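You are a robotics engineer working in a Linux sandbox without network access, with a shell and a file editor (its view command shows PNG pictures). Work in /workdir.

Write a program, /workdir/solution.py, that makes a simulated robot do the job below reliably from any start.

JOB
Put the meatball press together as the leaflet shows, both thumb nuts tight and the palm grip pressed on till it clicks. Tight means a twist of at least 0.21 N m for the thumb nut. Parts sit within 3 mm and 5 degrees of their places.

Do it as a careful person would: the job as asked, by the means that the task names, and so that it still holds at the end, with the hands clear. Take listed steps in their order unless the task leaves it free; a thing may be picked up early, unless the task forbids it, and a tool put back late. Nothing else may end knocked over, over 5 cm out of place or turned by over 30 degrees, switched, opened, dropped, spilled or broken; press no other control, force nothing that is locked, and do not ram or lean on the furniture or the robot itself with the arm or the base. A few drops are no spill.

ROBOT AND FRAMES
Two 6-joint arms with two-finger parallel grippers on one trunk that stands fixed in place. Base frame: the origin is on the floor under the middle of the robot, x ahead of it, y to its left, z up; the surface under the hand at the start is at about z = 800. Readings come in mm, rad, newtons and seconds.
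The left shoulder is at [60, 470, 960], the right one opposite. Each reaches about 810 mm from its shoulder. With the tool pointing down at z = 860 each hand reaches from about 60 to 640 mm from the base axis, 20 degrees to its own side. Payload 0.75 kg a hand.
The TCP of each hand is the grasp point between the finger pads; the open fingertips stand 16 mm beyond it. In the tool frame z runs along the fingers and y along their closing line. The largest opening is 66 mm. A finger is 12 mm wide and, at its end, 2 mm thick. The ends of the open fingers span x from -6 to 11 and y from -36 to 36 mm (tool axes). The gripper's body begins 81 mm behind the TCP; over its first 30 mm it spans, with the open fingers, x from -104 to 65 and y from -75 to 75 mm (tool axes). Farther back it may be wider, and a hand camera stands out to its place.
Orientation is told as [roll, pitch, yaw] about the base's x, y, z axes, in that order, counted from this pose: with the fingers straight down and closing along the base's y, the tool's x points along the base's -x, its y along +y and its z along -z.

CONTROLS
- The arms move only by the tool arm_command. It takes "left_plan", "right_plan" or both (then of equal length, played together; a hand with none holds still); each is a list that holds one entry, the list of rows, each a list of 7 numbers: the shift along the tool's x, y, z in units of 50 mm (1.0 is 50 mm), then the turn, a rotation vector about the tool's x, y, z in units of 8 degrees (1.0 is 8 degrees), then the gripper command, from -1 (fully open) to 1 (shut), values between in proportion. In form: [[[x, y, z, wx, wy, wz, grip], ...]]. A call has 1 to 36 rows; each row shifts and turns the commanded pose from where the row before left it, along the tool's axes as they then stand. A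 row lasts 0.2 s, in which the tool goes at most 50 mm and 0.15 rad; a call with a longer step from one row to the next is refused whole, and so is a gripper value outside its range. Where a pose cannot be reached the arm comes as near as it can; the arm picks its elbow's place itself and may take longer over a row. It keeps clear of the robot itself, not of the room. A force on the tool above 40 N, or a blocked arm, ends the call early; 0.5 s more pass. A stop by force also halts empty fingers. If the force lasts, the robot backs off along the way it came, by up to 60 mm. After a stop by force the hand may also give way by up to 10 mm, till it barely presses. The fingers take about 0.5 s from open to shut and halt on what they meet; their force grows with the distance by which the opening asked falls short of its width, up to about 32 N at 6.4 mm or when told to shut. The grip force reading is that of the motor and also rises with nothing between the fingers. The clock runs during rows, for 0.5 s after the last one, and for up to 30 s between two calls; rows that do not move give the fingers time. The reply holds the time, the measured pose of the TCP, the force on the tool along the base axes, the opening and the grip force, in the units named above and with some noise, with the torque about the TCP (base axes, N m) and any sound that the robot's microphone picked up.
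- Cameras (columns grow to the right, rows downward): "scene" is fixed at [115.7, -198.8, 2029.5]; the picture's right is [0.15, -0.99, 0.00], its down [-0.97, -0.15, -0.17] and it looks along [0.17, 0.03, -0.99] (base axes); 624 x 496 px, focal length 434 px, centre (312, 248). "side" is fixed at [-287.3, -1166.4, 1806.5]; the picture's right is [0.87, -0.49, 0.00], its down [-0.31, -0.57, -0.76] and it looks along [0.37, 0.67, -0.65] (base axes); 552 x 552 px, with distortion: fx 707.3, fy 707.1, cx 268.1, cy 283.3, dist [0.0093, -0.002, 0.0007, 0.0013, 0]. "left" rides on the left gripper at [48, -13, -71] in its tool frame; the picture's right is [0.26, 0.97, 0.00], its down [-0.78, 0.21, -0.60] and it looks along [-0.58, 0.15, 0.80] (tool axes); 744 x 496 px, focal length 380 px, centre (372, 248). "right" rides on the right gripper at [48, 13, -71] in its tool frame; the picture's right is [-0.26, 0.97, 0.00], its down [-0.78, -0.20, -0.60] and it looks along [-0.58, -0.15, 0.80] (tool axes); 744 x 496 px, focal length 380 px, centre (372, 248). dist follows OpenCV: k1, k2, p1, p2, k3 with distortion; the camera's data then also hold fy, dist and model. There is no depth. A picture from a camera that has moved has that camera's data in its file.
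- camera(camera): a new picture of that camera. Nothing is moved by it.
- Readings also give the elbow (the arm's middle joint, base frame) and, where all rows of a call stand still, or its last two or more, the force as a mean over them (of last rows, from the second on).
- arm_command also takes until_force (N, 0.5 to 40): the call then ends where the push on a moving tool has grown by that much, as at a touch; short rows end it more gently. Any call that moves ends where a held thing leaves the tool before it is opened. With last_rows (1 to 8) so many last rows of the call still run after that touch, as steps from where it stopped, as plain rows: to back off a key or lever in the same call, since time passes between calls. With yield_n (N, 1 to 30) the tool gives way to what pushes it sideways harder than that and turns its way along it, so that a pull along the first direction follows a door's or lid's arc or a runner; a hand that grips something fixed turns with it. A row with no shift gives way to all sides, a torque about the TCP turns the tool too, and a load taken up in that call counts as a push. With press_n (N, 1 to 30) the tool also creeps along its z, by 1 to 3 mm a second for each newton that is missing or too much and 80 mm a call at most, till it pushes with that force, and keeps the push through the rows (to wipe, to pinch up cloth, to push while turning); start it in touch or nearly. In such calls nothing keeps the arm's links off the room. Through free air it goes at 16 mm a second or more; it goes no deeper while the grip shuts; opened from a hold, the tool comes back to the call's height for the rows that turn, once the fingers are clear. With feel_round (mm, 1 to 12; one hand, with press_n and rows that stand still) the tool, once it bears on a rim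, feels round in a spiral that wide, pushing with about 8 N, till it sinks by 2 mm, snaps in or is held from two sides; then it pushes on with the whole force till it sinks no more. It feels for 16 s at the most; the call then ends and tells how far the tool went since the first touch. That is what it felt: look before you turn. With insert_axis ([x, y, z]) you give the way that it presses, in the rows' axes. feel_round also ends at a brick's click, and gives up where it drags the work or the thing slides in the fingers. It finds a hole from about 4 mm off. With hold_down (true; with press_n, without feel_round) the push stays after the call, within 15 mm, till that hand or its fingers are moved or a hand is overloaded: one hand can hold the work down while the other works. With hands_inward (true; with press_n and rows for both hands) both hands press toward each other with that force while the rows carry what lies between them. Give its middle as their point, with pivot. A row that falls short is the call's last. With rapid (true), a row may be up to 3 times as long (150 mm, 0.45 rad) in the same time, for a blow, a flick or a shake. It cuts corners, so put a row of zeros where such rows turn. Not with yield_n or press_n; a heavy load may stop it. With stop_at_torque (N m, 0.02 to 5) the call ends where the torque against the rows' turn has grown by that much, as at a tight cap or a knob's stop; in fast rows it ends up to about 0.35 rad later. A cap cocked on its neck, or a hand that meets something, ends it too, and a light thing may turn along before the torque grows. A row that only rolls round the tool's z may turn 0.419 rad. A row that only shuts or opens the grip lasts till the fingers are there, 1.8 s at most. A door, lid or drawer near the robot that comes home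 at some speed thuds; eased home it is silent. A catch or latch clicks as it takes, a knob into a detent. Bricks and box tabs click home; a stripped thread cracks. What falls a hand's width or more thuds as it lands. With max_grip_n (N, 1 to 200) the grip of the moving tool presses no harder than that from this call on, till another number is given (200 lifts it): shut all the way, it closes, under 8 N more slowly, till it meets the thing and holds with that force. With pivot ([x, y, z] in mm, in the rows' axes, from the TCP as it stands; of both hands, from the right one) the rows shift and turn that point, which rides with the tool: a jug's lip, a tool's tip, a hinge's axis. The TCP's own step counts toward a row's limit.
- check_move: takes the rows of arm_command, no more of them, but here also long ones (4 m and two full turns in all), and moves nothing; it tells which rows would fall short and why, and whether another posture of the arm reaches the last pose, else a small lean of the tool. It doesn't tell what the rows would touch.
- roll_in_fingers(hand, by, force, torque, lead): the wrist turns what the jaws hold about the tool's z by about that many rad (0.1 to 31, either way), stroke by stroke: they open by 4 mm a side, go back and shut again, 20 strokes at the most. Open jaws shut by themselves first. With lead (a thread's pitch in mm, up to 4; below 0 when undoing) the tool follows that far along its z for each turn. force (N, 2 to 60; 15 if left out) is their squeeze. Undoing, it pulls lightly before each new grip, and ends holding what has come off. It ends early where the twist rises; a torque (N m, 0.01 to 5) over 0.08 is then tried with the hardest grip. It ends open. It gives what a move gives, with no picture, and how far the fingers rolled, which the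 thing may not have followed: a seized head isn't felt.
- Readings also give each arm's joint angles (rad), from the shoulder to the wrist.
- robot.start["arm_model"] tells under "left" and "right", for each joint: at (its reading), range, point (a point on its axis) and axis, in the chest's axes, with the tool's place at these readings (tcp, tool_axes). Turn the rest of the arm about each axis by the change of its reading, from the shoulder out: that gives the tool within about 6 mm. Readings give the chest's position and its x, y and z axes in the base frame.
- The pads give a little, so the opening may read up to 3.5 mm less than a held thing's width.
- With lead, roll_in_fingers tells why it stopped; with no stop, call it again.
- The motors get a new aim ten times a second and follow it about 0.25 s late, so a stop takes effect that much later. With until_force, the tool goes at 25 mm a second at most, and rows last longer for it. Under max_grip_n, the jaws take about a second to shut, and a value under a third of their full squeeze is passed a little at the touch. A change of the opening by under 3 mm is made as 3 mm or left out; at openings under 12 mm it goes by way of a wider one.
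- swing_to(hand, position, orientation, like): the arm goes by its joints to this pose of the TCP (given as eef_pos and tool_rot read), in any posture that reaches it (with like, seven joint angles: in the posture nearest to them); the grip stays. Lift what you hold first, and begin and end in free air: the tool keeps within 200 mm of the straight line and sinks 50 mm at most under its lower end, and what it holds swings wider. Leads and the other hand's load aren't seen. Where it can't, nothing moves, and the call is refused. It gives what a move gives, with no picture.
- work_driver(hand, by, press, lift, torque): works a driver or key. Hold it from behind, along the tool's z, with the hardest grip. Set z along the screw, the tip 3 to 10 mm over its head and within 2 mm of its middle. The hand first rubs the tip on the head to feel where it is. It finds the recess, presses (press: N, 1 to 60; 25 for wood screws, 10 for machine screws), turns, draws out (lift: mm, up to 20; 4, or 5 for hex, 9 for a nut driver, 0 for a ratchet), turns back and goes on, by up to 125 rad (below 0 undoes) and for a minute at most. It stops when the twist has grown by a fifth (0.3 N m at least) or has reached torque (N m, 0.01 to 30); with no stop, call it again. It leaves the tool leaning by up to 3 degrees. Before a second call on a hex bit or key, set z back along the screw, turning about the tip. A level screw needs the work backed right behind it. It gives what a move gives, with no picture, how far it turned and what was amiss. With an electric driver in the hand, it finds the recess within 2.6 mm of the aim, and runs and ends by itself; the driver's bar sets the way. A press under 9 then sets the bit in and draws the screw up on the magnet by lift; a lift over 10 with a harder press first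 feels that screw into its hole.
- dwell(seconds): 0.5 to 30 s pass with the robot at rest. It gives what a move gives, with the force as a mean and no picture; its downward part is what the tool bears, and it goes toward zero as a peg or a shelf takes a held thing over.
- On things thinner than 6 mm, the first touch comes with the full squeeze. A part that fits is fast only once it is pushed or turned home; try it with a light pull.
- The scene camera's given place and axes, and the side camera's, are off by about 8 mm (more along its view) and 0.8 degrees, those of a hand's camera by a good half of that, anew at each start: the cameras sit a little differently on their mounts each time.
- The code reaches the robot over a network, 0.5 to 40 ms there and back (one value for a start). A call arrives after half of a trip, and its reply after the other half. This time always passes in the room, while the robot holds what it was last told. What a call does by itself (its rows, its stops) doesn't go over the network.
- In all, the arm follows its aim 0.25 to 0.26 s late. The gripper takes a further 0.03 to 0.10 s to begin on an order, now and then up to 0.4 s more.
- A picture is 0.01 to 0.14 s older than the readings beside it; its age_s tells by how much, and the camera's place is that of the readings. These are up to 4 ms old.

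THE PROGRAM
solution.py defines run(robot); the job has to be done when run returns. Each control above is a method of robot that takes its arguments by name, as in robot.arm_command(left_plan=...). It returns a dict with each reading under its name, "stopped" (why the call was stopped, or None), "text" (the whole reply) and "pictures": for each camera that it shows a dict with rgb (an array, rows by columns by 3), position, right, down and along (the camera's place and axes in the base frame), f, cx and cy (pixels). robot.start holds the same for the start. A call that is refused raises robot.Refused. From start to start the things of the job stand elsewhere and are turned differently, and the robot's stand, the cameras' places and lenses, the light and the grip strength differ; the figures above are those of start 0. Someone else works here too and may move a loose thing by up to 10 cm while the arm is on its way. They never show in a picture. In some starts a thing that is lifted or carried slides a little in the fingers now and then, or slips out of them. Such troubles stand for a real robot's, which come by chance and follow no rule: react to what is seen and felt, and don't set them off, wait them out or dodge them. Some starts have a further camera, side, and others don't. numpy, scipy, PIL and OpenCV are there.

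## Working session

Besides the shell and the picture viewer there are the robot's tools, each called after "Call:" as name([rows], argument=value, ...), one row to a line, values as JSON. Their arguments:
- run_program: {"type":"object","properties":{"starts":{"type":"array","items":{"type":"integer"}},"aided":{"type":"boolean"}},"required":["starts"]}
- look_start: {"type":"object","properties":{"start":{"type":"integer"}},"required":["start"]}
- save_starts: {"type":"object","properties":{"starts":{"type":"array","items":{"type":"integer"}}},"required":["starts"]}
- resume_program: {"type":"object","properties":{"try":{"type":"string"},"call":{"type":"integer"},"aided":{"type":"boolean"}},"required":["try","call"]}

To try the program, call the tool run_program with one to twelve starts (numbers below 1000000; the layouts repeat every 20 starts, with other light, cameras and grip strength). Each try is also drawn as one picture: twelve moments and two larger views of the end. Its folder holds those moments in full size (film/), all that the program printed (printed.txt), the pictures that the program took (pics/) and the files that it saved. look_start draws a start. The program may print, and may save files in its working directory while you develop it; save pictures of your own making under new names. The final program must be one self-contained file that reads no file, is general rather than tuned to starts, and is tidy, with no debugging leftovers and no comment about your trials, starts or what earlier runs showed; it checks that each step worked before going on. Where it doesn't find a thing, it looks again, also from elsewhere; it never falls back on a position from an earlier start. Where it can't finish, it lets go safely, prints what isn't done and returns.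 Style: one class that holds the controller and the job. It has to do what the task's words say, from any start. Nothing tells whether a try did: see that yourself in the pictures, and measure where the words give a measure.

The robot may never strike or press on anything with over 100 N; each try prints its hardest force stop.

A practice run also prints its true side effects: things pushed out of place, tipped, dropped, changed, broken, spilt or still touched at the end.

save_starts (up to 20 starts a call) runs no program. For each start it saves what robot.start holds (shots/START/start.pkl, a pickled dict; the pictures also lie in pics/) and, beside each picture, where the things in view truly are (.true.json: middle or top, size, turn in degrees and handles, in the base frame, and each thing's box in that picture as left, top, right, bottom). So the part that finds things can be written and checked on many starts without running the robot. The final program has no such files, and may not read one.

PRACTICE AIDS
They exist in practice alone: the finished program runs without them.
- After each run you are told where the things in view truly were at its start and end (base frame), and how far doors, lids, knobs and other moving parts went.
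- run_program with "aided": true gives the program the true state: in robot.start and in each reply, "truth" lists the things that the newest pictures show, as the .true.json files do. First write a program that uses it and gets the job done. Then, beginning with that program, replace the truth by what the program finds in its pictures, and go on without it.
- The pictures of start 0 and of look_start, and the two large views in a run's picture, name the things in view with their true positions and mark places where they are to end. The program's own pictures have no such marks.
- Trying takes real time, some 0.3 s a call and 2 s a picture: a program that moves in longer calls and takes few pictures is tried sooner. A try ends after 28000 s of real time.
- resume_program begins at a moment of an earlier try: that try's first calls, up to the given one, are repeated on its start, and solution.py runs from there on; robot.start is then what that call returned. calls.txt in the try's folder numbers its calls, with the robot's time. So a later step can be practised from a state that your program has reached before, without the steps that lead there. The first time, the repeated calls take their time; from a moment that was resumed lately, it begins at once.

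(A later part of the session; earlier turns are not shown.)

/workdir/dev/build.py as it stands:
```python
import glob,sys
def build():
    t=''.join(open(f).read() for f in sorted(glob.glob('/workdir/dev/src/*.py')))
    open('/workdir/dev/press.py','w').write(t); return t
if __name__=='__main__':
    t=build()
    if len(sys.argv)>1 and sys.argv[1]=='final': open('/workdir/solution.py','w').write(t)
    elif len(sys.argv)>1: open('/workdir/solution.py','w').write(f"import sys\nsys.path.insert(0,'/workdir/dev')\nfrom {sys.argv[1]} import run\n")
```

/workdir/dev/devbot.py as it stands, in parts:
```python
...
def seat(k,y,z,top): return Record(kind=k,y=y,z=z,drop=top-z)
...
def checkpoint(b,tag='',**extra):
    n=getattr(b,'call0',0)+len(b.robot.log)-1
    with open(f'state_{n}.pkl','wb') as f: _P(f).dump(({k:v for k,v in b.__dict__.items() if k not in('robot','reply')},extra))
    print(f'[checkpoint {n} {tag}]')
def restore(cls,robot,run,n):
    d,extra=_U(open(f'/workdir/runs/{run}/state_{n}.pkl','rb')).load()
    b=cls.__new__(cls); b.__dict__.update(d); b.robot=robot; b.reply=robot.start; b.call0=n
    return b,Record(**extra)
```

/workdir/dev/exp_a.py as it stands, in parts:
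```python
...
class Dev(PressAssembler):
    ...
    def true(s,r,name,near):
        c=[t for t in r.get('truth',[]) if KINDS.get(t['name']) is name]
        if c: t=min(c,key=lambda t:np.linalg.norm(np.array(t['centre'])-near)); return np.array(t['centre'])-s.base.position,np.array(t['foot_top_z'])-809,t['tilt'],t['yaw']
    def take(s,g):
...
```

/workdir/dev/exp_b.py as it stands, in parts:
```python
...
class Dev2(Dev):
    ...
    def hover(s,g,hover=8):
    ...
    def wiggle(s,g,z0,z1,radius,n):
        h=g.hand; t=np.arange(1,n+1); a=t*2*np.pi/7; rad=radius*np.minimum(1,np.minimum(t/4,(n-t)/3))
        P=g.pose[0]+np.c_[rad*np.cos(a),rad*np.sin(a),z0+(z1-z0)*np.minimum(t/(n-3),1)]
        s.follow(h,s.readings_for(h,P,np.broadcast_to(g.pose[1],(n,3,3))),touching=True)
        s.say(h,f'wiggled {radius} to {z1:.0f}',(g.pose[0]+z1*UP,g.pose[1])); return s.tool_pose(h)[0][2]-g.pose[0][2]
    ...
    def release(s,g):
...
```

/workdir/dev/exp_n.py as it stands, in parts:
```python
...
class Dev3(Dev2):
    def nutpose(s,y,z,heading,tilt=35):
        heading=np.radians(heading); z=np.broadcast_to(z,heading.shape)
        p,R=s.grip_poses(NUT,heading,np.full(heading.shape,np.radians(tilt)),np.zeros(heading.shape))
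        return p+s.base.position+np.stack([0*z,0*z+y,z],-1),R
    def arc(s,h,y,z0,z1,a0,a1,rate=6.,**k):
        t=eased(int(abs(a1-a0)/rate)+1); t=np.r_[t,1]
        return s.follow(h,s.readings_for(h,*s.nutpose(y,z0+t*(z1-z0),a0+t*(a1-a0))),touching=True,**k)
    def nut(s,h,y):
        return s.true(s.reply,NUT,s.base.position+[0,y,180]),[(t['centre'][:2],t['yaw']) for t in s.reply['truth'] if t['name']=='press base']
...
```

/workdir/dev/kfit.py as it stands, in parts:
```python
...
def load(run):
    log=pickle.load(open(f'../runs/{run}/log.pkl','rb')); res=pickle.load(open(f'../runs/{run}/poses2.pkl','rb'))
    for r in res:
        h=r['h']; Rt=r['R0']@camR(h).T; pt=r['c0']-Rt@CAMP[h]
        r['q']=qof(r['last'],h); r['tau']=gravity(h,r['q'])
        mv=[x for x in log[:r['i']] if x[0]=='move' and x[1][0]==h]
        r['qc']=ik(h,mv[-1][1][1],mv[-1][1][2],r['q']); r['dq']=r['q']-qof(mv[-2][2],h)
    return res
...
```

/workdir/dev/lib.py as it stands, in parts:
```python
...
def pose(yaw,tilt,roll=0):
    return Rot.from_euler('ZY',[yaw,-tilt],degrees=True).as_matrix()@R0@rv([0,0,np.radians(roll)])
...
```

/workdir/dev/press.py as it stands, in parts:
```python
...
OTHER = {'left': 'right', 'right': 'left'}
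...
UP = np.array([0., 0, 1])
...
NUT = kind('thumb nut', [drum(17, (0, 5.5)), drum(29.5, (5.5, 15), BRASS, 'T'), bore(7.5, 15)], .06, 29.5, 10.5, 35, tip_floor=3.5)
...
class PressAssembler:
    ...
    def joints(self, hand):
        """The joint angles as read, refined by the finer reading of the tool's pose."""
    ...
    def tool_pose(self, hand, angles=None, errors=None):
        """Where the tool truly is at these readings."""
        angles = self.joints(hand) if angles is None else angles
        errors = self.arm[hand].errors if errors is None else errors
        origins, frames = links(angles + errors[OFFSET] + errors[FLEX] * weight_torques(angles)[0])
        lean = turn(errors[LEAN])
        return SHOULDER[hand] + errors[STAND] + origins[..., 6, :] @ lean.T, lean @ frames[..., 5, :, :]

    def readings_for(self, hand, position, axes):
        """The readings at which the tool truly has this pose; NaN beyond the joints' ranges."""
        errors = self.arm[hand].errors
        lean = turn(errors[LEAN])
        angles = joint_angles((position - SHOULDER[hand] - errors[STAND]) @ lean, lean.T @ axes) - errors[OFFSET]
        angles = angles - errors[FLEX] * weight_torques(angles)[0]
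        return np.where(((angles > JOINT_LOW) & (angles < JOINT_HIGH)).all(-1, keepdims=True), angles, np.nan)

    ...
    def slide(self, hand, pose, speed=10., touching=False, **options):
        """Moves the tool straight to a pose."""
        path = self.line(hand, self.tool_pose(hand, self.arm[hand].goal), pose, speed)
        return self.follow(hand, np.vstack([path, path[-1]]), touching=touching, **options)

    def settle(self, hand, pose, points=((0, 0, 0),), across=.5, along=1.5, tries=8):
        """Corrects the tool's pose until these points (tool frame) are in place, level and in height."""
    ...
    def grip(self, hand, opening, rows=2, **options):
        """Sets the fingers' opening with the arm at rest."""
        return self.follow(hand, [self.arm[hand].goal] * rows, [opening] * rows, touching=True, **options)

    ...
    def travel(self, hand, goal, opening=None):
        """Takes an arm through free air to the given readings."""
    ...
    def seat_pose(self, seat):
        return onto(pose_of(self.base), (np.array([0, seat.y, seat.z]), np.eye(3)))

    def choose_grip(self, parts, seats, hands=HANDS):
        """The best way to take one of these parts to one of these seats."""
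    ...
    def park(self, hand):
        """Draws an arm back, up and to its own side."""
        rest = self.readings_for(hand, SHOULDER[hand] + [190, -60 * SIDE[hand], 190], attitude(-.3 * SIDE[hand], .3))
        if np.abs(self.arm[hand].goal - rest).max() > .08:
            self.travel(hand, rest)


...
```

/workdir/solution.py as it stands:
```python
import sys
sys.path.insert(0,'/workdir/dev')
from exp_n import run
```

```bash
cd /workdir/dev; cat vis.py shapes.py cal1.py ba.py pics.py z.py pr.py t_plan.py cal8.py
```

```text
import numpy as np, cv2
from kin import rv, logR, Rot
PLAIN,BLUE,RED,BRASS,WHITE,BLACK=range(6)
def box(x,y,z0,z1,look,at=(0,0),parts='tb',crease=True,solid=True): return dict(kind='box',lo=np.array([at[0]-x/2,at[1]-y/2,z0]),hi=np.array([at[0]+x/2,at[1]+y/2,z1]),look=look,crease=crease,parts=parts,solid=solid)
def cyl(d,z0,z1,look,at=(0,0),parts='tbs',solid=True): return dict(kind='cyl',r=d/2,z=(z0,z1),at=np.array([*at,0.]),look=look,parts=parts,solid=solid)
def hole(d,z,look,at=(0,0),up=1): return dict(kind='hole',r=d/2,z=z,at=np.array([*at,0.]),look=look,up=up)
EZ=np.array([0,0,1.])
def outline(shape,eye,step=4.):
    """points, tangents, outward directions, looks, visibility, group of the edges of a shape as seen from eye (its own axes)"""
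    out=[]
    def add(X,T,O,look,vis,g):
        n=len(X); B=np.broadcast_to
        out.append((X,B(T,(n,3)),B(O,(n,3)),B(look,n),B(vis,n),B(g,n)))
    for k,s in enumerate(shape):
        if s['kind']=='box':
            lo,hi=s['lo'],s['hi']; E=np.eye(3)
            for a in range(2):
                b=1-a; n=max(2,int(round(np.round((hi[a]-lo[a])/10)*10/step+.01))); t=(np.arange(n)+.5)/n
                for sb in (-1,1):
                    for name,sz in (('b',-1),('t',1)):
                        if name not in s['parts'].lower(): continue
                        X=np.tile(np.where(E[b]*sb+EZ*sz>0,hi,lo),(n,1)); X[:,a]=lo[a]+t*(hi[a]-lo[a])
                        f1=(eye[b]-X[0,b])*sb>0; f2=(eye[2]-X[0,2])*sz>0
                        add(X,E[a],E[b]*sb if f2 else EZ*sz,PLAIN if f1 and f2 and name in s['parts'] else s['look'],(f1 or f2) and (s['crease'] or f1!=f2),k*10+(sz>0)+2*(f1 and f2))
            continue
        n=24 if s['r']<12.7 else 48; t=(np.arange(n)+.5)*2*np.pi/n
        U=np.c_[np.cos(t),np.sin(t),np.zeros(n)]; T=np.c_[-U[:,1],U[:,0],U[:,2]]; e=eye-s['at']
        if s['kind']=='hole':
            add(s['at']+U*s['r']+EZ*s['z'],T,-U,s['look'],(e[2]-s['z'])*s['up']>0,k*10); continue
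        side=U@e>s['r']
        for name,z,sz in (('b',s['z'][0],-1),('t',s['z'][1],1)):
            if name in s['parts'].lower():
                face=(e[2]-z)*sz>0; both=side&face
                add(s['at']+U*s['r']+EZ*z,T,U if face else EZ*sz,np.where(both&(name in s['parts']),PLAIN,s['look']),side|face,k*10+(sz>0)+2*both)
        if 's' in s['parts']:
            d=np.hypot(e[0],e[1]); n=4 if s['z'][1]-s['z'][0]<17.3 else 14; z=s['z'][0]+(np.arange(n)+.5)/n*(s['z'][1]-s['z'][0])
            for sg in (-1,1):
                a=np.arctan2(e[1],e[0])+sg*np.arccos(min(1,s['r']/max(d,1e-6))); u=np.array([np.cos(a),np.sin(a),0])
                add(s['at']+u*s['r']+np.outer(z,EZ),EZ,u,s['look'],d>s['r']*1.2,k*10+4)
    if not out: add(np.zeros((1,3)),EZ,EZ,0,False,0)
    return [np.concatenate(c) for c in zip(*out)]
def hidden(shape,eye,X,grow=-.3):
    """which points (shape's axes) lie behind its solids"""
    D=X-eye; D=np.where(np.abs(D)<1e-9,1e-9,D); hit=np.zeros(len(X),bool)
    for s in shape:
        if not s.get('solid',s['kind']=='box'): continue
        if s['kind']=='box':
            a=(s['lo']-grow-eye)/D; b=(s['hi']+grow-eye)/D
            t0=np.minimum(a,b).max(1); t1=np.maximum(a,b).min(1)
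        elif s['kind']=='cyl' and s['solid']:
            e=eye-s['at']; A=D[:,0]**2+D[:,1]**2; B=D[:,:2]@e[:2]; q=B*B-A*(e[0]**2+e[1]**2-(s['r']+grow)**2)
            w=np.sqrt(np.maximum(q,0)); a=(s['z'][0]-grow-e[2])/D[:,2]; b=(s['z'][1]+grow-e[2])/D[:,2]
            t0=np.maximum((-B-w)/A,np.minimum(a,b)); t1=np.where(q>0,np.minimum((-B+w)/A,np.maximum(a,b)),-1)
        else: continue
        hit|=(t0<t1)&(t0<1)&(t1>0)
    return hit
class Body:
    def __init__(s,name,shape,p,R=None): s.name=name; s.shape=shape; s.p=np.array(p,float); s.R=np.eye(3) if R is None else R
    def local(s,X): return (X-s.p)@s.R
def look_maps(rgb):
    r,g,b=cv2.split(cv2.GaussianBlur(rgb,(0,0),.8)); s=r+g+b+30
    return np.stack([(r+g+b)/765,np.clip((b-r)/s/.25,0,1),np.clip((r-g)/s/.3,-.3,1),np.clip((g-b)/s/.25,-.6,1),np.minimum(r,g)/130,-np.log(np.maximum(np.maximum(r,g),b)+15)/.9])
class View:
    def __init__(s,pic):
        s.rgb=np.asarray(pic['rgb'],np.float32); s.maps=look_maps(s.rgb); s.h,s.w=s.rgb.shape[:2]
        s.f=pic['f']; s.mid=np.array([pic['cx']-.5,pic['cy']-.5])
        s.c=np.array(pic['position'],float); s.R=Rot.from_matrix(np.c_[pic['right'],pic['down'],pic['along']]).as_matrix()
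        s.free=np.ones((s.h,s.w),bool); s.free[:3]=s.free[-3:]=False; s.free[:,:3]=s.free[:,-3:]=False
    def project(s,X):
        x=(X-s.c)@s.R; return x[...,:2]/np.maximum(x[...,2:],1)*s.f+s.mid
    def open_at(s,u):
        i=np.clip(np.rint(u),0,[s.w-1,s.h-1]).astype(int); return s.free[i[...,1],i[...,0]]
    def edges(s,body,others,step=4.,margin=0):
        X,T,O,look,vis,grp=outline(body.shape,body.local(s.c),step)
        idx=np.flatnonzero(vis); idx=idx[~hidden(body.shape,body.local(s.c),X[idx])]
        X,T,O=X[idx]@body.R.T+body.p,T[idx]@body.R.T,O[idx]@body.R.T
        u=s.project(X); ok=((X-s.c)@s.R[:,2]>25)&(s.open_at(u) if not margin else (np.abs(u-s.mid)<s.mid+margin).all(1))
        t=s.project(X+T*.1)-u; L=np.linalg.norm(t,axis=1)+1e-9; n=np.c_[-t[:,1],t[:,0]]/L[:,None]
        n*=np.where(((s.project(X+O*.1)-u)*n).sum(1)<0,-1,1)[:,None]
        for o in others:
            if o is not body and ok.any(): ok[ok]=~hidden(o.shape,o.local(s.c),o.local(X[ok]),getattr(o,'grow',-.3))
        return dict(X=X[ok],u=u[ok],n=n[ok],look=look[idx][ok],grp=grp[idx][ok],idx=idx[ok])
    def pull(s,e):
        """d(pixels along the normal)/d(point)"""
        x=(e['X']-s.c)@s.R; n=e['n']
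        return np.c_[n,-(n*x[:,:2]).sum(1)/x[:,2]]*(s.f/x[:,2:])@s.R.T
    def match(s,e,reach):
        """offset along the normal to the best fitting picture edge, and its strength"""
        if not len(e['u']): return np.zeros(0),np.zeros(0)
        o=np.arange(-reach-3,reach+3.01,.5); n=e['n']; t=np.c_[-n[:,1],n[:,0]]
        P=(e['u'][:,None]+o[:,None]*n[:,None]).astype(np.float32); t=t[:,None].astype(np.float32)
        C=sum(cv2.remap(s.rgb,P+k*t,None,cv2.INTER_LINEAR,borderMode=cv2.BORDER_REPLICATE) for k in (-.8,0,.8))/3
        F=np.zeros(P.shape[:2],np.float32)
        for k in np.unique(e['look']):
            m=e['look']==k; F[m]=cv2.remap(s.maps[k],P[m],None,cv2.INTER_LINEAR,borderMode=cv2.BORDER_REPLICATE)
        D=C[:,7:-5]-C[:,5:-7]; G=np.linalg.norm(D,axis=2); level=C[:,6:-6].mean(2)+25
        step=F[:,2:-10]-F[:,10:-2]
        S=np.where(e['look'][:,None]==PLAIN,np.clip(G/level*2.5,0,1)*.7,np.clip(step*1.5,0,1)*np.clip(G/level*6,0,1))
        peak=np.zeros_like(G,bool); peak[:,1:-1]=(G[:,1:-1]>=G[:,:-2])&(G[:,1:-1]>G[:,2:])
        S=S*peak*s.open_at(P[:,6:-6]); oo=o[6:-6]
        j=np.argmax(S*(G/(G.max(1,keepdims=True)+1e-6))**.3*np.exp(-.4*(oo/reach)**2),1); j=np.clip(j,1,len(oo)-2); i=np.arange(len(j))
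        a,b,c=G[i,j-1],G[i,j],G[i,j+1]
        return oo[j]+.25*np.clip((a-c)/np.minimum(a-2*b+c,-1e-6),-1,1),S[i,j]
    def score(s,u,n,look,gap):
        """contrast across the edges, for many placings u (m,n,2) at once"""
        v=0
        for sg in (-1,1):
            i=np.clip(np.rint(u+sg*gap*n),0,[s.w-1,s.h-1]).astype(int)
            v=v-sg*s.maps[look,i[...,1],i[...,0]]
        return (np.clip(v,-.3,1)*s.open_at(u)).sum(-1)
def join(es): return {k:np.concatenate([e[k] for e in es]) for k in es[0]}
def pick(e,m): return {k:v[m] for k,v in e.items()}
def twist_jac(g,X,about): return np.c_[g,np.cross(X-about,g)]
def coarse_cam(v,bodies,cov,rng):
    e=join([v.edges(b,bodies,8.,60) for b in bodies]); e=pick(e,e['look']!=PLAIN)
    if len(e['u'])>250: e=pick(e,rng.choice(len(e['u']),250,False))
    x=(e['X']-v.c); mean=np.zeros(6); C=cov
    for gap,m in ((7,3000),(5,1000),(4,600),(3,500),(2,400)):
        d=rng.multivariate_normal(mean,C,m); Rs=Rot.from_rotvec(d[:,3:]).as_matrix()@v.R
        y=(x-d[:,None,:3])@Rs; u=y[...,:2]/np.maximum(y[...,2:],1)*v.f+v.mid
        sc=v.score(u,e['n'],e['look'],gap)-np.einsum('ij,jk,ik->i',d,np.linalg.inv(cov),d)*.5
        top=d[np.argsort(-sc)[:25]]; mean=top[:8].mean(0); C=np.cov(top.T)*1.2+cov*.002
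    v.c=v.c+mean[:3]; v.R=rv(mean[3:])@v.R
def fit_cam(v,bodies,c0,R0,cov,reaches=(8,5,3,2,2)):
    W=np.linalg.inv(cov)
    for reach in reaches:
        es=[v.edges(b,bodies) for b in bodies]
        for k,e in enumerate(es): e['body']=np.full(len(e['u']),k)
        e=join(es); r,w=v.match(e,reach); J=-twist_jac(v.pull(e),e['X'],v.c); d=np.zeros(6)
        d0=np.r_[c0-v.c,logR(R0@v.R.T)]
        for k in (reach/2,reach/3,reach/4,reach/4):
            ww=w/(1+((r-J@d)/k)**2)**2; H=(J.T*ww)@J+W; d=np.linalg.solve(H,(J.T*ww)@r+W@d0)
        v.c=v.c+d[:3]; v.R=rv(d[3:])@v.R
    e['r']=r-J@d; e['w']=ww; e['hit']=e['u']+e['n']*r[:,None]
    return e,np.linalg.inv(H)
def show(v,es,scale=1,crop=None):
    im=cv2.resize(v.rgb.astype(np.uint8),None,fx=scale,fy=scale,interpolation=cv2.INTER_CUBIC)
    m=cv2.resize(v.free.astype(np.uint8),im.shape[1::-1],interpolation=0)==0; im[m]=im[m]//2+np.array([40,0,40],np.uint8)
    for e in es:
        for u,w in zip(v.project(e['X']),e.get('w',np.ones(len(e['X'])))):
            cv2.circle(im,tuple((((u+.5)*scale-.5)*16).astype(int)),14,(0,255,0) if w>.2 else (255,0,255),-1,cv2.LINE_AA,4)
    return im
from vis import *
D=dict(bt=14,bb=0,rim=12,px=60,bw=210,bl=780,ring=50,ringi=40,ringh=5,basex=110,basey=170,tip=187,tipd=6,cz=8,ch=9.5,bh=9.5,bc=12,bz=10,bx=30,by=160,cx=58,cy=160,cc=32,
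  cupd=53,cuph=36,cupi=50,bard=46,barh=58,bari=40,lsd=20,lsh=79,lsi=11,ssd=20,ssh=52,ssi=11,pld=39,plh=10,plr=10,plt=108,nutd=29.5,nuth=15,nuti=8,died=38,dieh=27,diei=24,postd=8,thr=165,thd=8,thtop=183,seat=60,seath=18)
def shapes(D):
    g=type('G',(),D)
    return {'draining board':[box(g.bw,g.bl,0,g.rim,BLUE,crease=False,solid=False)],
     'press base':[box(g.basex,g.basey,g.bb,g.bt,RED,crease=False)]+[c for s in (-1,1) for c in (cyl(g.postd,g.bt,g.thr,PLAIN,(0,s*g.px),'s'),cyl(g.thd,g.thr,g.thtop,PLAIN,(0,s*g.px),'s'),cyl(g.tipd,g.thtop,g.tip,PLAIN,(0,s*g.px),'t'))],
     'bridge bar':[box(g.bx,g.by,0,g.bz,RED,crease=False)]+[hole(d,g.bz,PLAIN,(0,y)) for d,y in ((g.bh,-g.px),(g.bc,0),(g.bh,g.px))],
     'cradle plate':[box(g.cx,g.cy,0,g.cz,WHITE,parts='T'),cyl(54,8,15,WHITE,parts='')]+[hole(g.ch,g.cz,WHITE,(0,y)) for y in (-g.px,g.px)],
     'seal ring':[cyl(g.ring,0,g.ringh,RED,solid=False,parts='ts')],
     'catch cup':[cyl(g.cupd,0,g.cuph,WHITE,parts='T')],
     'brass die':[cyl(45,0,18,BRASS,parts=''),cyl(g.died,18,g.dieh,BRASS,parts=''),hole(g.diei,g.dieh,PLAIN)],
     'press barrel':[cyl(g.bard,0,g.barh,WHITE,parts='T'),hole(g.bari,g.barh,WHITE)],
     'press plunger':[cyl(g.pld,0,g.plh,WHITE,parts='T'),cyl(g.plr,g.plh,g.plt,WHITE,parts='ts')],
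     'short spacer':[cyl(g.ssd,0,g.ssh,BLACK,parts='ts'),hole(g.ssi,g.ssh,PLAIN)],
     'long spacer':[cyl(g.lsd,0,g.lsh,WHITE,parts='ts'),hole(g.lsi,g.lsh,PLAIN)],
     'thumb nut':[cyl(g.nutd,5,g.nuth,BRASS,parts='T'),hole(g.nuti,g.nuth,PLAIN)],'palm grip':[cyl(36,0,32,BLACK,parts='')]}
def world(truth,D):
    S=shapes(D); B=[]
    for t in truth:
        if t['name'] in S and not t['tilt']:
            flat=t['name'] in ('draining board','press base','bridge bar','cradle plate')
            B.append(Body(t['name'],S[t['name']],[*t['centre'][:2],t['foot_top_z'][0]],rv([0,0,np.radians(t['yaw']+90) if flat else 0])))
    return B
from lib import *
from vis import *
from sheet import sheet
import sys,time
np.set_printoptions(precision=2,suppress=True,linewidth=200)
D=dict(bt=14,rim=12,px=60,bw=210,bl=780,ring=50,ringi=40,basex=110,basey=170,tip=187,tipd=6,cz=8,ch=9.5,bh=9.5,bc=12)
def shapes(D):
    return {'draining board':[box(D['bw'],D['bl'],0,D['rim'],BLUE,crease=False)],
     'press base':[box(D['basex'],D['basey'],0,D['bt'],RED,crease=False)]+[cyl(8,D['bt'],170,WHITE,(0,s*D['px']),'') for s in (-1,1)]+[cyl(D['tipd'],170,D['tip'],PLAIN,(0,s*D['px']),'t') for s in (-1,1)],
     'bridge bar':[box(30,160,0,10,RED,crease=False)]+[hole(d,10,RED,(0,y)) for d,y in ((D['bh'],-D['px']),(D['bc'],0),(D['bh'],D['px']))],
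     'cradle plate':[box(58,160,D['cz']-.01,D['cz'],WHITE),cyl(54,8,15,WHITE,parts='')]+[hole(D['ch'],D['cz'],WHITE,(0,y)) for y in (-D['px'],D['px'])],
     'seal ring':[cyl(D['ring'],0,5,RED,solid=False,parts='ts')],
     'catch cup':[cyl(53,0,36,WHITE,parts='')],'brass die':[cyl(45,0,27,BRASS,parts='')],'press barrel':[cyl(46,0,58,WHITE,parts='')],
     'press plunger':[cyl(39,0,10,WHITE,parts=''),cyl(10,10,108,WHITE,parts='')],'short spacer':[cyl(20,0,52,BLACK,parts='')],'long spacer':[cyl(20,0,79,WHITE,parts='')],
     'thumb nut':[cyl(30,0,15,BRASS,parts='')],'palm grip':[cyl(36,0,32,BLACK,parts='')]}
def world(truth,D):
    S=shapes(D); B=[]
    for t in truth:
        if t['name'] in S:
            flat=t['name'] in ('draining board','press base','bridge bar','cradle plate')
            B.append(Body(t['name'],S[t['name']],[*t['centre'][:2],t['foot_top_z'][0]],rv([0,0,np.radians(t['yaw']+90) if flat else 0])))
    return B
def fingermask(ims):
    m=np.percentile(np.array([i.max(2) for i in ims]),85,axis=0)<75
    m=cv2.morphologyEx(m.astype(np.uint8),cv2.MORPH_OPEN,np.ones((3,3),np.uint8))
    return cv2.dilate(m,np.ones((9,9),np.uint8))>0
if __name__=='__main__':
    run=sys.argv[1]
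    log=pickle.load(open(f'../runs/{run}/log.pkl','rb'))
    B=world(log[0][2]['truth'],D); rng=np.random.default_rng(0)
    for b in B:
        if b.name=='draining board': b.shape[0]['solid']=False
    res=[];ims=[]
    for h in SH:
        P=[(i,a[2],r['pictures'][h]) for i,(k,a,r) in enumerate(log) if k=='pic' and a[0]==h and a[1]=='cal']
        fm=fingermask([p['rgb'] for _,_,p in P])
        for i,last,p in P:
            t0=time.time(); v=View(p); v.free&=~fm; c0,R0_=v.c.copy(),v.R.copy()
            cov=np.diag([6,6,6,.04,.04,.04])**2
            use=[b for b in B if b.name in ('draining board','press base','bridge bar','cradle plate','seal ring')]
            coarse_cam(v,B,cov,rng); e,C=fit_cam(v,B,c0,R0_,cov*9)
            print(h,i,len(e['r']),(e['w']>.2).sum(),f"{np.sqrt((e['w']*e['r']**2).sum()/e['w'].sum()):.2f}",R0_.T@(v.c-c0),np.degrees(R0_.T@logR(v.R@R0_.T)),np.sqrt(np.diag(C))[:3],f'{time.time()-t0:.2f}')
            res.append(dict(h=h,i=i,last=last,c0=c0,R0=R0_,c=v.c,R=v.R,C=C,e=e)); ims.append(show(v,[e]))
    pickle.dump(res,open(f'../runs/{run}/poses.pkl','wb'))
    sheet([ims[i] for i in (0,1,5,9,31,36)],'../v/a.png',2)
from lib import *
from shapes import *
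from cal1 import fingermask
from sheet import sheet
import sys
np.set_printoptions(precision=2,suppress=True,linewidth=200)
run=sys.argv[1]
log=pickle.load(open(f'../runs/{run}/log.pkl','rb')); res=pickle.load(open(f'../runs/{run}/poses.pkl','rb'))
B=world(log[0][2]['truth'],D); P0=[b.p.copy() for b in B]
fm={h:fingermask([log[r['i']][2]['pictures'][h]['rgb'] for r in res if r['h']==h]) for h in SH}
V=[]
for r in res:
    v=View(log[r['i']][2]['pictures'][r['h']]); v.maps=v.maps.astype(np.float32); v.free&=~fm[r['h']]; v.c,v.R=r['c'],r['R']; V.append(v)
keys=[k for k in D if k not in('tip','lsh','ssh','barh','thr','thtop','seat','seath','ringi','cupi','died')]; D0=dict(D)
nk=len(keys); ng=nk+3*len(B)+4
for it,reach in enumerate((5,4,4,3,3,2.5,2.5,2,2,2)):
    S=shapes(D); dS={k:shapes({**D,k:D[k]+.01}) for k in keys}
    for b in B: b.shape=S[b.name]
    dep={n:[k for k in keys if str(dS[k][n])!=str(S[n]) or any(np.any(np.array(a[f])!=np.array(c[f])) for a,c in zip(dS[k][n],S[n]) for f in a if f in('lo','hi','at','r','z'))] for n in S}
    N=ng+6*len(V); H=np.zeros((N,N)); g=np.zeros(N); st={}; Es=[]
    for iv,(v,r0) in enumerate(zip(V,res)):
        Es.append([])
        for ib,b in enumerate(B):
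            e=v.edges(b,B)
            if not len(e['u']): continue
            r,w=v.match(e,reach); w=w/(1+(r/(reach/3.5))**2)**2; G=v.pull(e); J=np.zeros((len(r),ng+6)); e['w']=w; Es[-1].append(e)
            eye=b.local(v.c); X0=outline(b.shape,eye)[0]
            for k in dep[b.name]:
                X1=outline(dS[k][b.name],eye)[0]
                if X1.shape==X0.shape: J[:,keys.index(k)]=(((X1-X0)[e['idx']]@b.R.T)*G).sum(1)/.01
            J[:,nk+3*ib:nk+3*ib+3]=G
            x=(e['u']-v.mid); J[:,ng-4+(r0['h']=='right')]=(x*e['n']).sum(1)/v.f
            J[:,ng-2+(r0['h']=='right')]=(x*e['n']).sum(1)*(x**2).sum(1)/v.f**2
            J[:,ng:]=-twist_jac(G,e['X'],v.c)
            ii=np.r_[:ng,ng+6*iv:ng+6*iv+6]; H[np.ix_(ii,ii)]+=(J.T*w)@J; g[ii]+=(J.T*w)@r
            for gr in np.unique(e['grp']):
                m=e['grp']==gr; a=st.setdefault((b.name,gr),np.zeros(4)); a+=[m.sum(),w[m].sum(),(w*r)[m].sum(),(w*r*r)[m].sum()]
    pr=np.r_[np.full(nk,.3),np.tile([3,3,100],len(B)),.1,.1,1e9,1e9,np.tile([1e-3]*3+[1]*3,len(V))]
    for k in ('bl','bw','by','cy'): pr[keys.index(k)]=1000
    off=np.r_[[D0[k]-D[k] for k in keys],np.concatenate([p-b.p for p,b in zip(P0,B)]),np.zeros(4+6*len(V))]
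    d=np.linalg.solve(H+np.diag(pr),g+pr*off)
    pr[ng-2:ng]=1; d2=np.linalg.solve(H+np.diag(pr),g+pr*off)
    for i,k in enumerate(keys): D[k]+=d[i]
    for i,b in enumerate(B): b.p+=d[nk+3*i:nk+3*i+3]
    for i,v in enumerate(V):
        x=d[ng+6*i:ng+6*i+6]; v.c=v.c+x[:3]; v.R=rv(x[3:])@v.R; v.f+=d[ng-4+(res[i]['h']=='right')]
    print(it,V[0].f,V[-1].f,'k1',d2[ng-2:ng]*100,sum(a[1] for a in st.values()))
print({k:round(float(D[k]),2) for k in keys})
for b,p in zip(B,P0): print(b.name,b.p-p,end='; ')
print()
for k,a in sorted(st.items()): print(k[0],k[1],int(a[0]),f'w {a[1]/a[0]:.2f} bias {a[2]/(a[1]+1e-9):.2f} rms {np.sqrt(a[3]/(a[1]+1e-9)):.2f}',end=' | ')
Hi=np.linalg.inv(H[ng:,ng:]+np.eye(6*len(V))*1e-6)
for i,(r,v) in enumerate(zip(res,V)): r['c'],r['R'],r['C']=v.c,v.R,Hi[6*i:6*i+6,6*i:6*i+6]
pickle.dump(res,open(f'../runs/{run}/poses2.pkl','wb'))
sheet([show(V[i],Es[i],2)[y:y+700,x:x+900] for i,x,y in ((1,300,50),(5,300,0),(31,200,50),(34,500,0))],'../v/a.png',2)
import sys,pickle
from sheet import sheet
log=pickle.load(open(f'/workdir/runs/{sys.argv[1]}/log.pkl','rb'))
P=[(f'{i} {a["camera"]} {a.get("tag","")}',r['pictures'][a['camera']]['rgb']) for i,(k,a,r) in enumerate(log) if k=='camera']
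if len(sys.argv)<3: print([f'{i}:{p[0]}' for i,p in enumerate(P)])
else:
    idx=[i for i in eval(sys.argv[2]) if i<len(P)]; sheet([P[i][1] for i in idx],'/workdir/v/a.png',int(sys.argv[3]),float(sys.argv[4]),[P[i][0] for i in idx])
import sys,pickle,cv2,numpy as np
# z.py run  "[(idx,x0,y0,x1,y1),...]" size
log=pickle.load(open(f'/workdir/runs/{sys.argv[1]}/log.pkl','rb'))
S=int(sys.argv[3]) if len(sys.argv)>3 else 600
out=[]
for i,x0,y0,x1,y1 in eval(sys.argv[2]):
    k,a,r=log[i]; im=r['pictures'][a['camera']]['rgb'][y0:y1,x0:x1]
    im=(255*(im/255.)**.7).astype(np.uint8)
    f=S/im.shape[0]; out.append(cv2.resize(im,(int(im.shape[1]*f),S),interpolation=cv2.INTER_CUBIC))
cv2.imwrite('/workdir/v/a.png',np.hstack(out)[...,::-1])
import sys,re
t=open(f'/workdir/runs/{sys.argv[1]}/printed.txt').read().replace('array','').replace('.00','').replace('\n      nut',' nut')
t=re.sub(r'\[ +','[',t); t=re.sub(r'(?<=\S)  +',' ',t)
print('\n'.join(l[:200] for l in t.split('\n') if 'TEXT' not in l or 'heard' in l))
from devbot import *
from top import truth
for s in eval(sys.argv[1]):
    r=Record(start=pickle.load(open(f'/workdir/shots/{s}/start.pkl','rb'))); b=PressAssembler(r); from_truth(b,truth(s)); out=[]; t0=time.time()
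    for seats in SEATS:
        seats=list(seats)
        while seats:
            parts=[t for t in b.things if t.kind is seats[0].kind and not t.fitted]
            g=b.choose_grip(parts,seats)
            if np.isinf(g.cost): out.append(f'{seats[0].kind.name[:5]} FAIL'); g.part=parts[0]; g.seat=seats[0]
            else: out.append(f'{seats[0].kind.name[:5]} {g.hand[0]}{g.style[0]:.0f}/{g.style[1]:.0f}{"T" if g.style[2] else ""} {g.cost:.0f}')
            g.part.position,g.part.axes=b.seat_pose(g.seat); g.part.fitted=True; seats=[x for x in seats if x is not g.seat]
    print(s,b.base.position[:2],' | '.join(out),f'{time.time()-t0:.0f}s',flush=True)
from kfit import *
CAL={'left':dict(off=[3.6,1.7,-3.6,-9.5,-19.4,36.7],cam=[-.8,-1.1,7.9],camr=[3.5,4,6],base=[-5.1,.4,-.4],baser=[-1.3,-.8,.6]),
 'right':dict(off=[1.6,-2.6,11.4,-12.1,12.9,47.5],cam=[.3,-1.8,11.5],camr=[1.7,2.2,7.4],base=[5,1.6,.9],baser=[-1.7,-6.4,.3])}
def true_tool(h,q):
    o={k:np.array(v) for k,v in CAL[h].items()}; p,R=fk(h,q+o['off']/1e3); B=rv(o['baser']/1e3)
    return SH[h]+o['base']+B@(p-SH[h]),B@R
def true_eye(h,q):
    p,R=true_tool(h,q); o=CAL[h]; return p+R@(CAMP[h]+o['cam']),R@rv(np.array(o['camr'])/1e3)@camR(h)
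```

```bash
cd /workdir; ls runs; ls v | head -50; cd dev; python3 pics.py 016_start8; python3 pics.py 017_start8; cat top.py sheet.py kfit.py; python3 - <<'E'
import pickle
log=pickle.load(open('/workdir/runs/023_start8/log.pkl','rb'))
r=log[-1][2]
print(r.keys()); print(r['text'])
for t in r['truth']: print(t)
E
```

```text
002_start3
003_start8
004_start8
005_start8
006_start3
006_start8
007_start3
007_start8
008_start8
009_start8
010_start8
011_start8
012_start8
013_start8
014_start8
015_start8
016_start8
017_start8
018_start8
019_start8
020_start8
021_start8
022_start8
023_start8
a.png
b.png
fm_left.npy
fm_right.npy
left.png
right.png
scene0.png
scene1.png
side0.png
side1.png
['0:5 right pre barrel', '1:12 right held barrel', '2:19 left watch barrel', '3:20 right hover barrel', '4:27 left done barrel', '5:31 left pre plunger', '6:35 left held plunger', '7:47 right watch plunger', '8:48 left hover plunger', '9:55 right done plunger', '10:59 right pre long spacer', '11:70 right held long spacer', '12:81 left watch long spacer', '13:82 right hover long spacer', '14:88 left done long spacer', '15:92 right pre long spacer', '16:99 right held long spacer', '17:104 left watch long spacer', '18:105 right hover long spacer', '19:111 left done long spacer', '20:115 left pre bridge bar', '21:124 left held bridge bar', '22:136 right watch bridge bar', '23:137 left hover bridge bar', '24:143 right done bridge bar']
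['0:4 right pre thumb nut', '1:8 right held thumb nut', '2:14 left watch thumb nut', '3:15 right hover thumb nut', '4:17 right down', '5:18 left down']
import pickle,json,glob,cv2,numpy as np,sys
from sheet import sheet
def truth(s):
    T={}
    for f in glob.glob(f'/workdir/shots/{s}/pics/*.true.json'):
        d=json.load(open(f)); d=d if isinstance(d,list) else d.get('things',d)
        for t in d: T[(t['name'],tuple(t['centre']))]=t
    return list(T.values())
def proj(p,X):
    R=np.c_[p['right'],p['down'],p['along']]; y=(X-p['position'])@R
    return y[...,:2]/y[...,2:]*p['f']+[p['cx']-.5,p['cy']-.5]
if __name__=='__main__':
    ims=[]
    for s in range(20):
        r=pickle.load(open(f'/workdir/shots/{s}/start.pkl','rb')); p=r['pictures']['scene']
        b=[t for t in truth(s) if t['name']=='press base'][0]['centre']
        y,x=np.meshgrid(np.arange(550,-950,-3.),np.arange(350,-300,-3.)); X=np.dstack([x+b[0],y+b[1],x*0+810])
        im=cv2.remap(p['rgb'],proj(p,X).astype(np.float32),None,cv2.INTER_CUBIC)
        for yy in (-390,-435,390): cv2.line(im,(int((550-yy)/3),0),(int((550-yy)/3),8),(255,255,0))
        ims.append(im)
    sheet(ims,'../v/a.png',4,1,list(range(20)))
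import sys,pickle,cv2,numpy as np
def sheet(ims,out,cols=3,scale=1.0,labels=None):
    ims=[cv2.resize(i,None,fx=scale,fy=scale,interpolation=cv2.INTER_AREA if scale<1 else cv2.INTER_CUBIC) for i in ims]
    H=max(i.shape[0] for i in ims); W=max(i.shape[1] for i in ims)
    rows=(len(ims)+cols-1)//cols; S=np.zeros((rows*H,cols*W,3),np.uint8)
    for k,i in enumerate(ims):
        S[k//cols*H:k//cols*H+i.shape[0],k%cols*W:k%cols*W+i.shape[1]]=i
        if labels: cv2.putText(S,str(labels[k]),(k%cols*W+4,k//cols*H+16),0,.55,(255,255,0),1,cv2.LINE_AA)
    cv2.imwrite(out,S[...,::-1])
if __name__=='__main__':
    log=pickle.load(open(sys.argv[1],'rb'))
    P=[(a[1],r['pictures'][a[0]]['rgb']) for k,a,r in log if k=='pic']
    idx=list(eval(sys.argv[2]))
    sheet([P[i][1] for i in idx],'/workdir/v/a.png',int(sys.argv[3]),float(sys.argv[4]),[f'{i} {P[i][0]}' for i in idx])
from lib import *
import sys
from scipy.optimize import least_squares
np.set_printoptions(precision=2,suppress=True,linewidth=220,floatmode='fixed',sign=' ')
CAMP={'left':np.array([48,-12.7,-71.3]),'right':np.array([48,12.7,-71.1])}
def camR(h):
    s=1 if h=='left' else -1
    return Rot.from_matrix(np.array([[.256*s,.9667,0],[-.776,.205*s,-.5965],[-.5765,.1528*s,.8027]]).T).as_matrix()
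MASS=[0,.7926,.3222,.4148,.1154,.4216+.1726]
COM=np.array([[0,0,0],[20.7,0,226.5],[0,0,105.7],[0,6.8,51.3],[-10.5,0,46.7],[-24,0,4.]])
def gravity(h,a):
    p,R,P,A,Rs=fk(h,a,True); t=np.zeros(6)
    for k in range(6):
        c=P[k]+Rs[k]@COM[k]
        t[:k+1]+=(np.cross(c-P[:k+1],[0,0,-9.81*MASS[k]])*A[:k+1]).sum(1)/1000
    return t
def load(run):
    log=pickle.load(open(f'../runs/{run}/log.pkl','rb')); res=pickle.load(open(f'../runs/{run}/poses2.pkl','rb'))
    for r in res:
        h=r['h']; Rt=r['R0']@camR(h).T; pt=r['c0']-Rt@CAMP[h]
        r['q']=qof(r['last'],h); r['tau']=gravity(h,r['q'])
        mv=[x for x in log[:r['i']] if x[0]=='move' and x[1][0]==h]
        r['qc']=ik(h,mv[-1][1][1],mv[-1][1][2],r['q']); r['dq']=r['q']-qof(mv[-2][2],h)
    return res
if __name__=='__main__':
  res=load(sys.argv[1])
  for h in SH:
    rs=[r for r in res if r['h']==h]
    def model(x,r,mode):
        dq=x[:6]+x[12:18]*r['tau']
        if mode>=1: dq=dq+x[18:24]*np.tanh(r['tau']/.02)
        if mode>=2: dq=dq+x[24:30]*np.sign(r['dq'])
        p,R=fk(h,r['q']+dq); return p+R@(CAMP[h]+x[6:9]),R@rv(x[9:12])@camR(h)
    def err(x,r,mode):
        c,R=model(x,r,mode); return np.r_[r['c']-c,logR(r['R']@R.T)]
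    for mode in range(3):
        L=[np.linalg.inv(np.linalg.cholesky(r['C']*.3+np.diag([.5]*3+[.001]*3)**2)) for r in rs]
        sig=np.r_[[.05]*6,[5]*3,[.02]*3,[.05]*18]
        s=least_squares(lambda x:np.r_[np.concatenate([l@err(x,r,mode) for l,r in zip(L,rs)]),x/sig],np.zeros(30),loss='soft_l1',x_scale=sig)
        x=s.x; E=np.array([err(x,r,mode) for r in rs]); E[:,3:]*=1000
        print(h,mode,'cost',round(s.cost),'rms',np.sqrt((E**2).mean(0)),'\n off',x[:6]*1e3,'cam',x[6:9],x[9:12]*1e3,'\n flex',x[12:18]*1e3,'play',x[18:24]*1e3,'dir',x[24:]*1e3)
    for r,e in zip(rs,E):
        p,R=fk(h,r['q']); Rt=r['R']@camR(h).T@rv(-x[9:12]); pt=r['c']-Rt@(CAMP[h]+x[6:9]); 
        print(r['q'],'tau',r['tau'][1:],'dq',(ik(h,pt,Rt,r['q'])-r['q'])*1e3,'e',e.round(1)[:3])
dict_keys(['stopped', 'text', 'time', 'left_eef_pos', 'left_tool_rot', 'left_force', 'left_moment', 'left_grip_width', 'left_grip_force', 'left_joint angles', 'left_elbow', 'right_eef_pos', 'right_tool_rot', 'right_force', 'right_moment', 'right_grip_width', 'right_grip_force', 'right_joint angles', 'right_elbow', "right joints allow a turn about the tool's z of", 'chest position', 'chest axes', 'stops so far', 'truth', 'pictures'])
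time: 1035.2
left_eef_pos: [248.5, 414.1, 1148.7]
left_tool_rot: [-0.01, -0.292, -0.26]
left_force: [1.7, -2.0, 1.5]
left_moment: [-0.09, -0.14, -0.01]
left_grip_width: 0.0
left_grip_force: 0.1
left_joint angles: [0.286, -0.674, 0.0, 1.874, 0.002, 1.649, 0.026]
left_elbow: [-75.0, 509.9, 1232.0]
right_eef_pos: [345.9, -47.2, 1002.4]
right_tool_rot: [-0.044, -0.632, 1.976]
right_force: [-8.9, -8.0, -2.6]
right_moment: [0.0, -0.24, -0.1]
right_grip_width: 41.6
right_grip_force: 0.0
right_joint angles: [0.764, 0.339, 0.0, 1.433, 0.627, 1.155, -1.395]
right_elbow: [172.1, -362.0, 1222.9]
right joints allow a turn about the tool's z of: [4.363, -1.571]
chest position: [0.1, 0.2, 960.0]
chest axes: [[1.0, 0.0, 0.0], [0.0, 1.0, 0.0], [0.0, 0.0, 1.0]]
stops so far: 1, the hardest at 40 N
{'name': 'catch cup', 'centre': [348.0, 10.0, 847.0], 'size': [54.0, 53.0, 36.0], 'yaw': 26.0, 'tilt': 0, 'foot_top_z': [829.0, 865.0]}
{'name': 'cradle plate', 'centre': [348.0, 12.0, 888.0], 'size': [160.0, 58.0, 15.0], 'yaw': -91.0, 'tilt': 0, 'foot_top_z': [881.0, 896.0]}
{'name': 'brass die', 'centre': [347.0, 12.0, 902.0], 'size': [46.0, 45.0, 27.0], 'yaw': 139.0, 'tilt': 0, 'foot_top_z': [889.0, 916.0]}
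{'name': 'seal ring', 'centre': [347.0, 11.0, 906.0], 'size': [51.0, 50.0, 5.0], 'yaw': -79.0, 'tilt': 0, 'foot_top_z': [904.0, 909.0]}
{'name': 'press barrel', 'centre': [348.0, 11.0, 938.0], 'size': [47.0, 46.0, 58.0], 'yaw': 5.0, 'tilt': 0, 'foot_top_z': [909.0, 967.0]}
{'name': 'press plunger', 'centre': [348.0, 11.0, 970.0], 'size': [39.0, 39.0, 108.0], 'yaw': 175.0, 'tilt': 0, 'foot_top_z': [916.0, 1024.0]}
{'name': 'bridge bar', 'centre': [349.0, 11.0, 973.0], 'size': [160.0, 30.0, 10.0], 'yaw': -91.0, 'tilt': 0, 'foot_top_z': [968.0, 978.0]}
{'name': 'short spacer', 'centre': [349.0, 73.0, 855.0], 'size': [20.0, 20.0, 52.0], 'yaw': -90.0, 'tilt': 0, 'foot_top_z': [829.0, 881.0]}
{'name': 'long spacer', 'centre': [349.0, 73.0, 928.0], 'size': [20.0, 20.0, 79.0], 'yaw': -56.0, 'tilt': 0, 'foot_top_z': [889.0, 968.0]}
{'name': 'short spacer', 'centre': [348.0, -51.0, 855.0], 'size': [20.0, 20.0, 52.0], 'yaw': -154.0, 'tilt': 0, 'foot_top_z': [829.0, 881.0]}
{'name': 'long spacer', 'centre': [348.0, -51.0, 928.0], 'size': [20.0, 20.0, 79.0], 'yaw': 111.0, 'tilt': 0, 'foot_top_z': [889.0, 968.0]}
{'name': 'thumb nut', 'centre': [348.0, -51.0, 985.0], 'size': [30.0, 29.0, 15.0], 'yaw': -99.0, 'tilt': 0, 'foot_top_z': [978.0, 993.0]}
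{'name': 'thumb nut', 'centre': [466.0, -222.0, 810.0], 'size': [30.0, 29.0, 15.0], 'yaw': 167.0, 'tilt': 23, 'foot_top_z': [796.0, 824.0]}
{'name': 'palm grip', 'centre': [264.0, -267.0, 825.0], 'size': [36.0, 36.0, 32.0], 'yaw': 174.0, 'tilt': 0, 'foot_top_z': [809.0, 841.0]}
{'name': 'press base', 'centre': [349.0, 11.0, 902.0], 'size': [170.0, 110.0, 187.0], 'yaw': -90.0, 'tilt': 0, 'foot_top_z': [809.0, 996.0]}
{'name': 'draining board', 'centre': [348.0, 12.0, 812.0], 'size': [780.0, 210.0, 25.0], 'yaw': -90.0, 'tilt': 0, 'foot_top_z': [800.0, 825.0]}
```

View /workdir/start0/pics/000_scene.png

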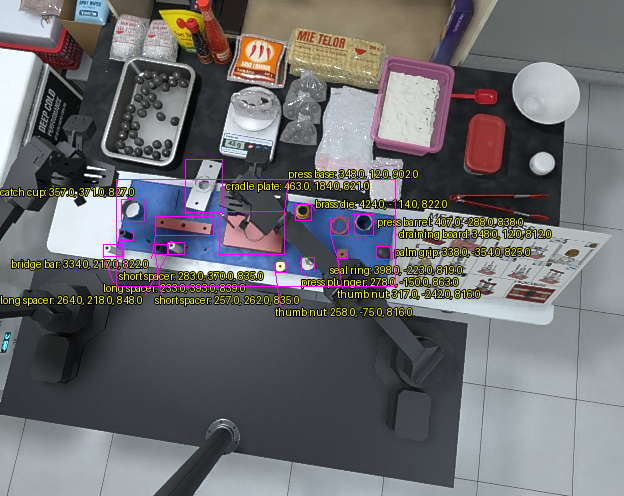

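```bash
cd /workdir/dev; cat > exp_p.py <<'E'
from exp_n import *
@guarded
def run(robot):
    b,e=restore(Dev3,robot,'023_start8',444); h='right'
    p,R=b.tool_pose(h); b.slide(h,(p-40*R[:,2],R))
    nuts=[t for t in b.things if t.kind is NUT]
    for t in nuts: print(t.position,t.fitted)
    first=[t for t in nuts if t.position[0]<400][0]; first.position=b.base.position+[0,-62,169]; first.axes=np.eye(3); first.fitted=True
    b.arm[h].held=b.arm[h].hold=None
    g=b.choose_grip([t for t in nuts if not t.fitted],[seat(NUT,62,176,187)]); print(g.hand,g.style,g.cost)
    b.take(g); h=g.hand
    b.hover(g,5); checkpoint(b,'hover',g=g)
    b.wiggle(g,16,-4,1.2,22); r=b.pic(h,'down'); print(b.true(r,NUT,b.seat_pose(g.seat)[0])); b.pic(OTHER[h],'down')
    b.release(g); checkpoint(b,'released',g=g)
E
python3 build.py exp_p
```

```text
(no output)
```

Call:
resume_program(try="023_start8", call=444, aided=true)

```text
start 8: the program ran to its end; ended at 1076 s after 24 calls; force stops 0; side effects: none; picture: runs/024_start8/film.png
truly, at the start (base frame, mm): catch cup middle [398.0, 358.0, 827.0], turned -90.0 degrees; cradle plate middle [410.0, 217.0, 824.0], turned -90.0 degrees; brass die middle [398.0, -138.0, 822.0], turned -90.0 degrees; seal ring middle [398.0, -223.0, 819.0], turned -90.0 degrees; press barrel middle [380.0, -330.0, 838.0], turned -73.0 degrees; press plunger middle [326.0, -131.0, 863.0], turned -149.0 degrees; bridge bar middle [334.0, 217.0, 822.0], turned -90.0 degrees; short spacer middle [267.0, -10.0, 835.0], turned -118.0 degrees; long spacer middle [258.0, 179.0, 848.0], turned -22.0 degrees; short spacer middle [292.0, 368.0, 835.0], turned 88.0 degrees; long spacer middle [267.0, 131.0, 848.0], turned 136.0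 degrees; thumb nut middle [318.0, -285.0, 816.0], turned -173.0 degrees; thumb nut middle [465.0, -222.0, 810.0], turned 168.0 degrees; palm grip middle [264.0, -267.0, 825.0], turned 174.0 degrees; press base middle [348.0, 12.0, 902.0], turned -90.0 degrees; draining board middle [348.0, 12.0, 812.0], turned -90.0 degrees
truly, at the end (base frame, mm): 
truly, parts that move: power key slides from 0 (shut) to 1 (open) mm: -0 at the start, -0 to -0 on the way, -0 at the end; tare key slides from 0 (shut) to 1 (open) mm: -0 at the start, -0 to -0 on the way, -0 at the end; light key slides from 0 (shut) to 1 (open) mm: -0 at the start, -0 to -0 on the way, -0 at the end
[348.00 -50.00 985.00] True
[ 462.07 -222.00  803.10] False
right [  0.00  35.00   0.00] 3.0330442622658866
#6 1048.3 at grasp err [-0.51  0.76  0.65] [-0.25 -4.71  1.80] F [-5.4, -4.7, 2.0] M [-0.05, 0.2, -0.06] w 44.6 0.0
#7 1050.3 closed err [ 1.73  0.31  0.53] [ 4.60 -8.68 -0.84] F [-4.4, -2.4, 1.5] M [-0.13, -0.03, 0.04] w 28.9 29.6
#9 1052.3 lifted  F [0.4, 0.5, -7.4] M [0.08, -0.22, 0.04] w 28.9 30.0
place cost 1.0175626419779602 heading 80.42586446378273
#15 1066.7 hover err [-0.23  0.13 -0.16] [ 1.11  0.72  0.51] F [1.2, 1.8, 3.7] M [-0.23, -0.01, 0.06] w 28.9 29.5
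  true (array([   0.00,   64.00,  201.00]), array([ 192.00,  209.00]), 3, -112.0)
[checkpoint 461 hover]
#18 1071.7 wiggled 1.2 to -4 err [  0.43   2.58  12.23] [ 25.52 -10.93  -7.84] F [5.7, 9.4, 7.2] M [-0.14, 0.14, 0.02] w 28.6 28.6
(array([   1.00,   66.00,  194.00]), array([ 184.00,  204.00]), 7, -108.0)
foot at [   0.68   65.15  184.24]
  #22 TEXT ['heard: thud']
#22 1074.3 open err [  2.21   3.79  13.46] [ 33.06 -19.42 -17.24] F [-0.3, -0.7, -5.0] M [0.16, -0.09, -0.01] w 38.6 0.0
  true None []
[checkpoint 468 released]
```

```bash
cd /workdir/dev; cat > exp_p.py <<'E'
from exp_n import *
def tighten(b,h,y):
    arm=b.arm[h]; top=110. if h=='right' else 10.; z=176.
    p,R=b.nutpose(y,np.array(z),np.array(top)); b.travel(h,b.readings_for(h,p-40*R[:,2],R),42); b.slide(h,(p,R))
    for n in range(24):
        b.settle(h,b.nutpose(y,np.array(z),np.array(top)),across=.8,along=1); b.grip(h,0,4)
        out=[]; z1=max(z-.42,169.3)
        A=np.linspace(top,top-120,5 if z>170.5 else 13)
        for a0,a1 in zip(A,A[1:]):
            b.arc(h,y,z,z1,a0,a1); out.append(b.reply[h+'_moment'][2])
            if out[-1]>.42: break
        print(n,z,out,b.nut(h,y))
        z=z1; b.grip(h,42,2)
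        if out[-1]>.42: break
        b.arc(h,y,z,z,a1,top); arm.goal=b.joints(h)
    arm.goal=b.joints(h); p,R=b.tool_pose(h); b.slide(h,(p-40*R[:,2],R))
@guarded
def run(robot):
    b,e=restore(Dev3,robot,'024_start8',461); h='right'; g=e.g
    g.pose=(g.pose[0]+[1,-2.5,0],g.pose[1])
    b.settle(h,(g.pose[0]+16*UP,g.pose[1]),[b.arm[h].hold.position],.5); print(b.nut(h,62))
    b.wiggle(g,16,-4,1.2,22); print(b.nut(h,62))
    b.release(g); checkpoint(b,'released',g=g)
    b.park('right'); tighten(b,'left',62); checkpoint(b,'tight')
E
python3 build.py exp_p
```

```text
(no output)
```

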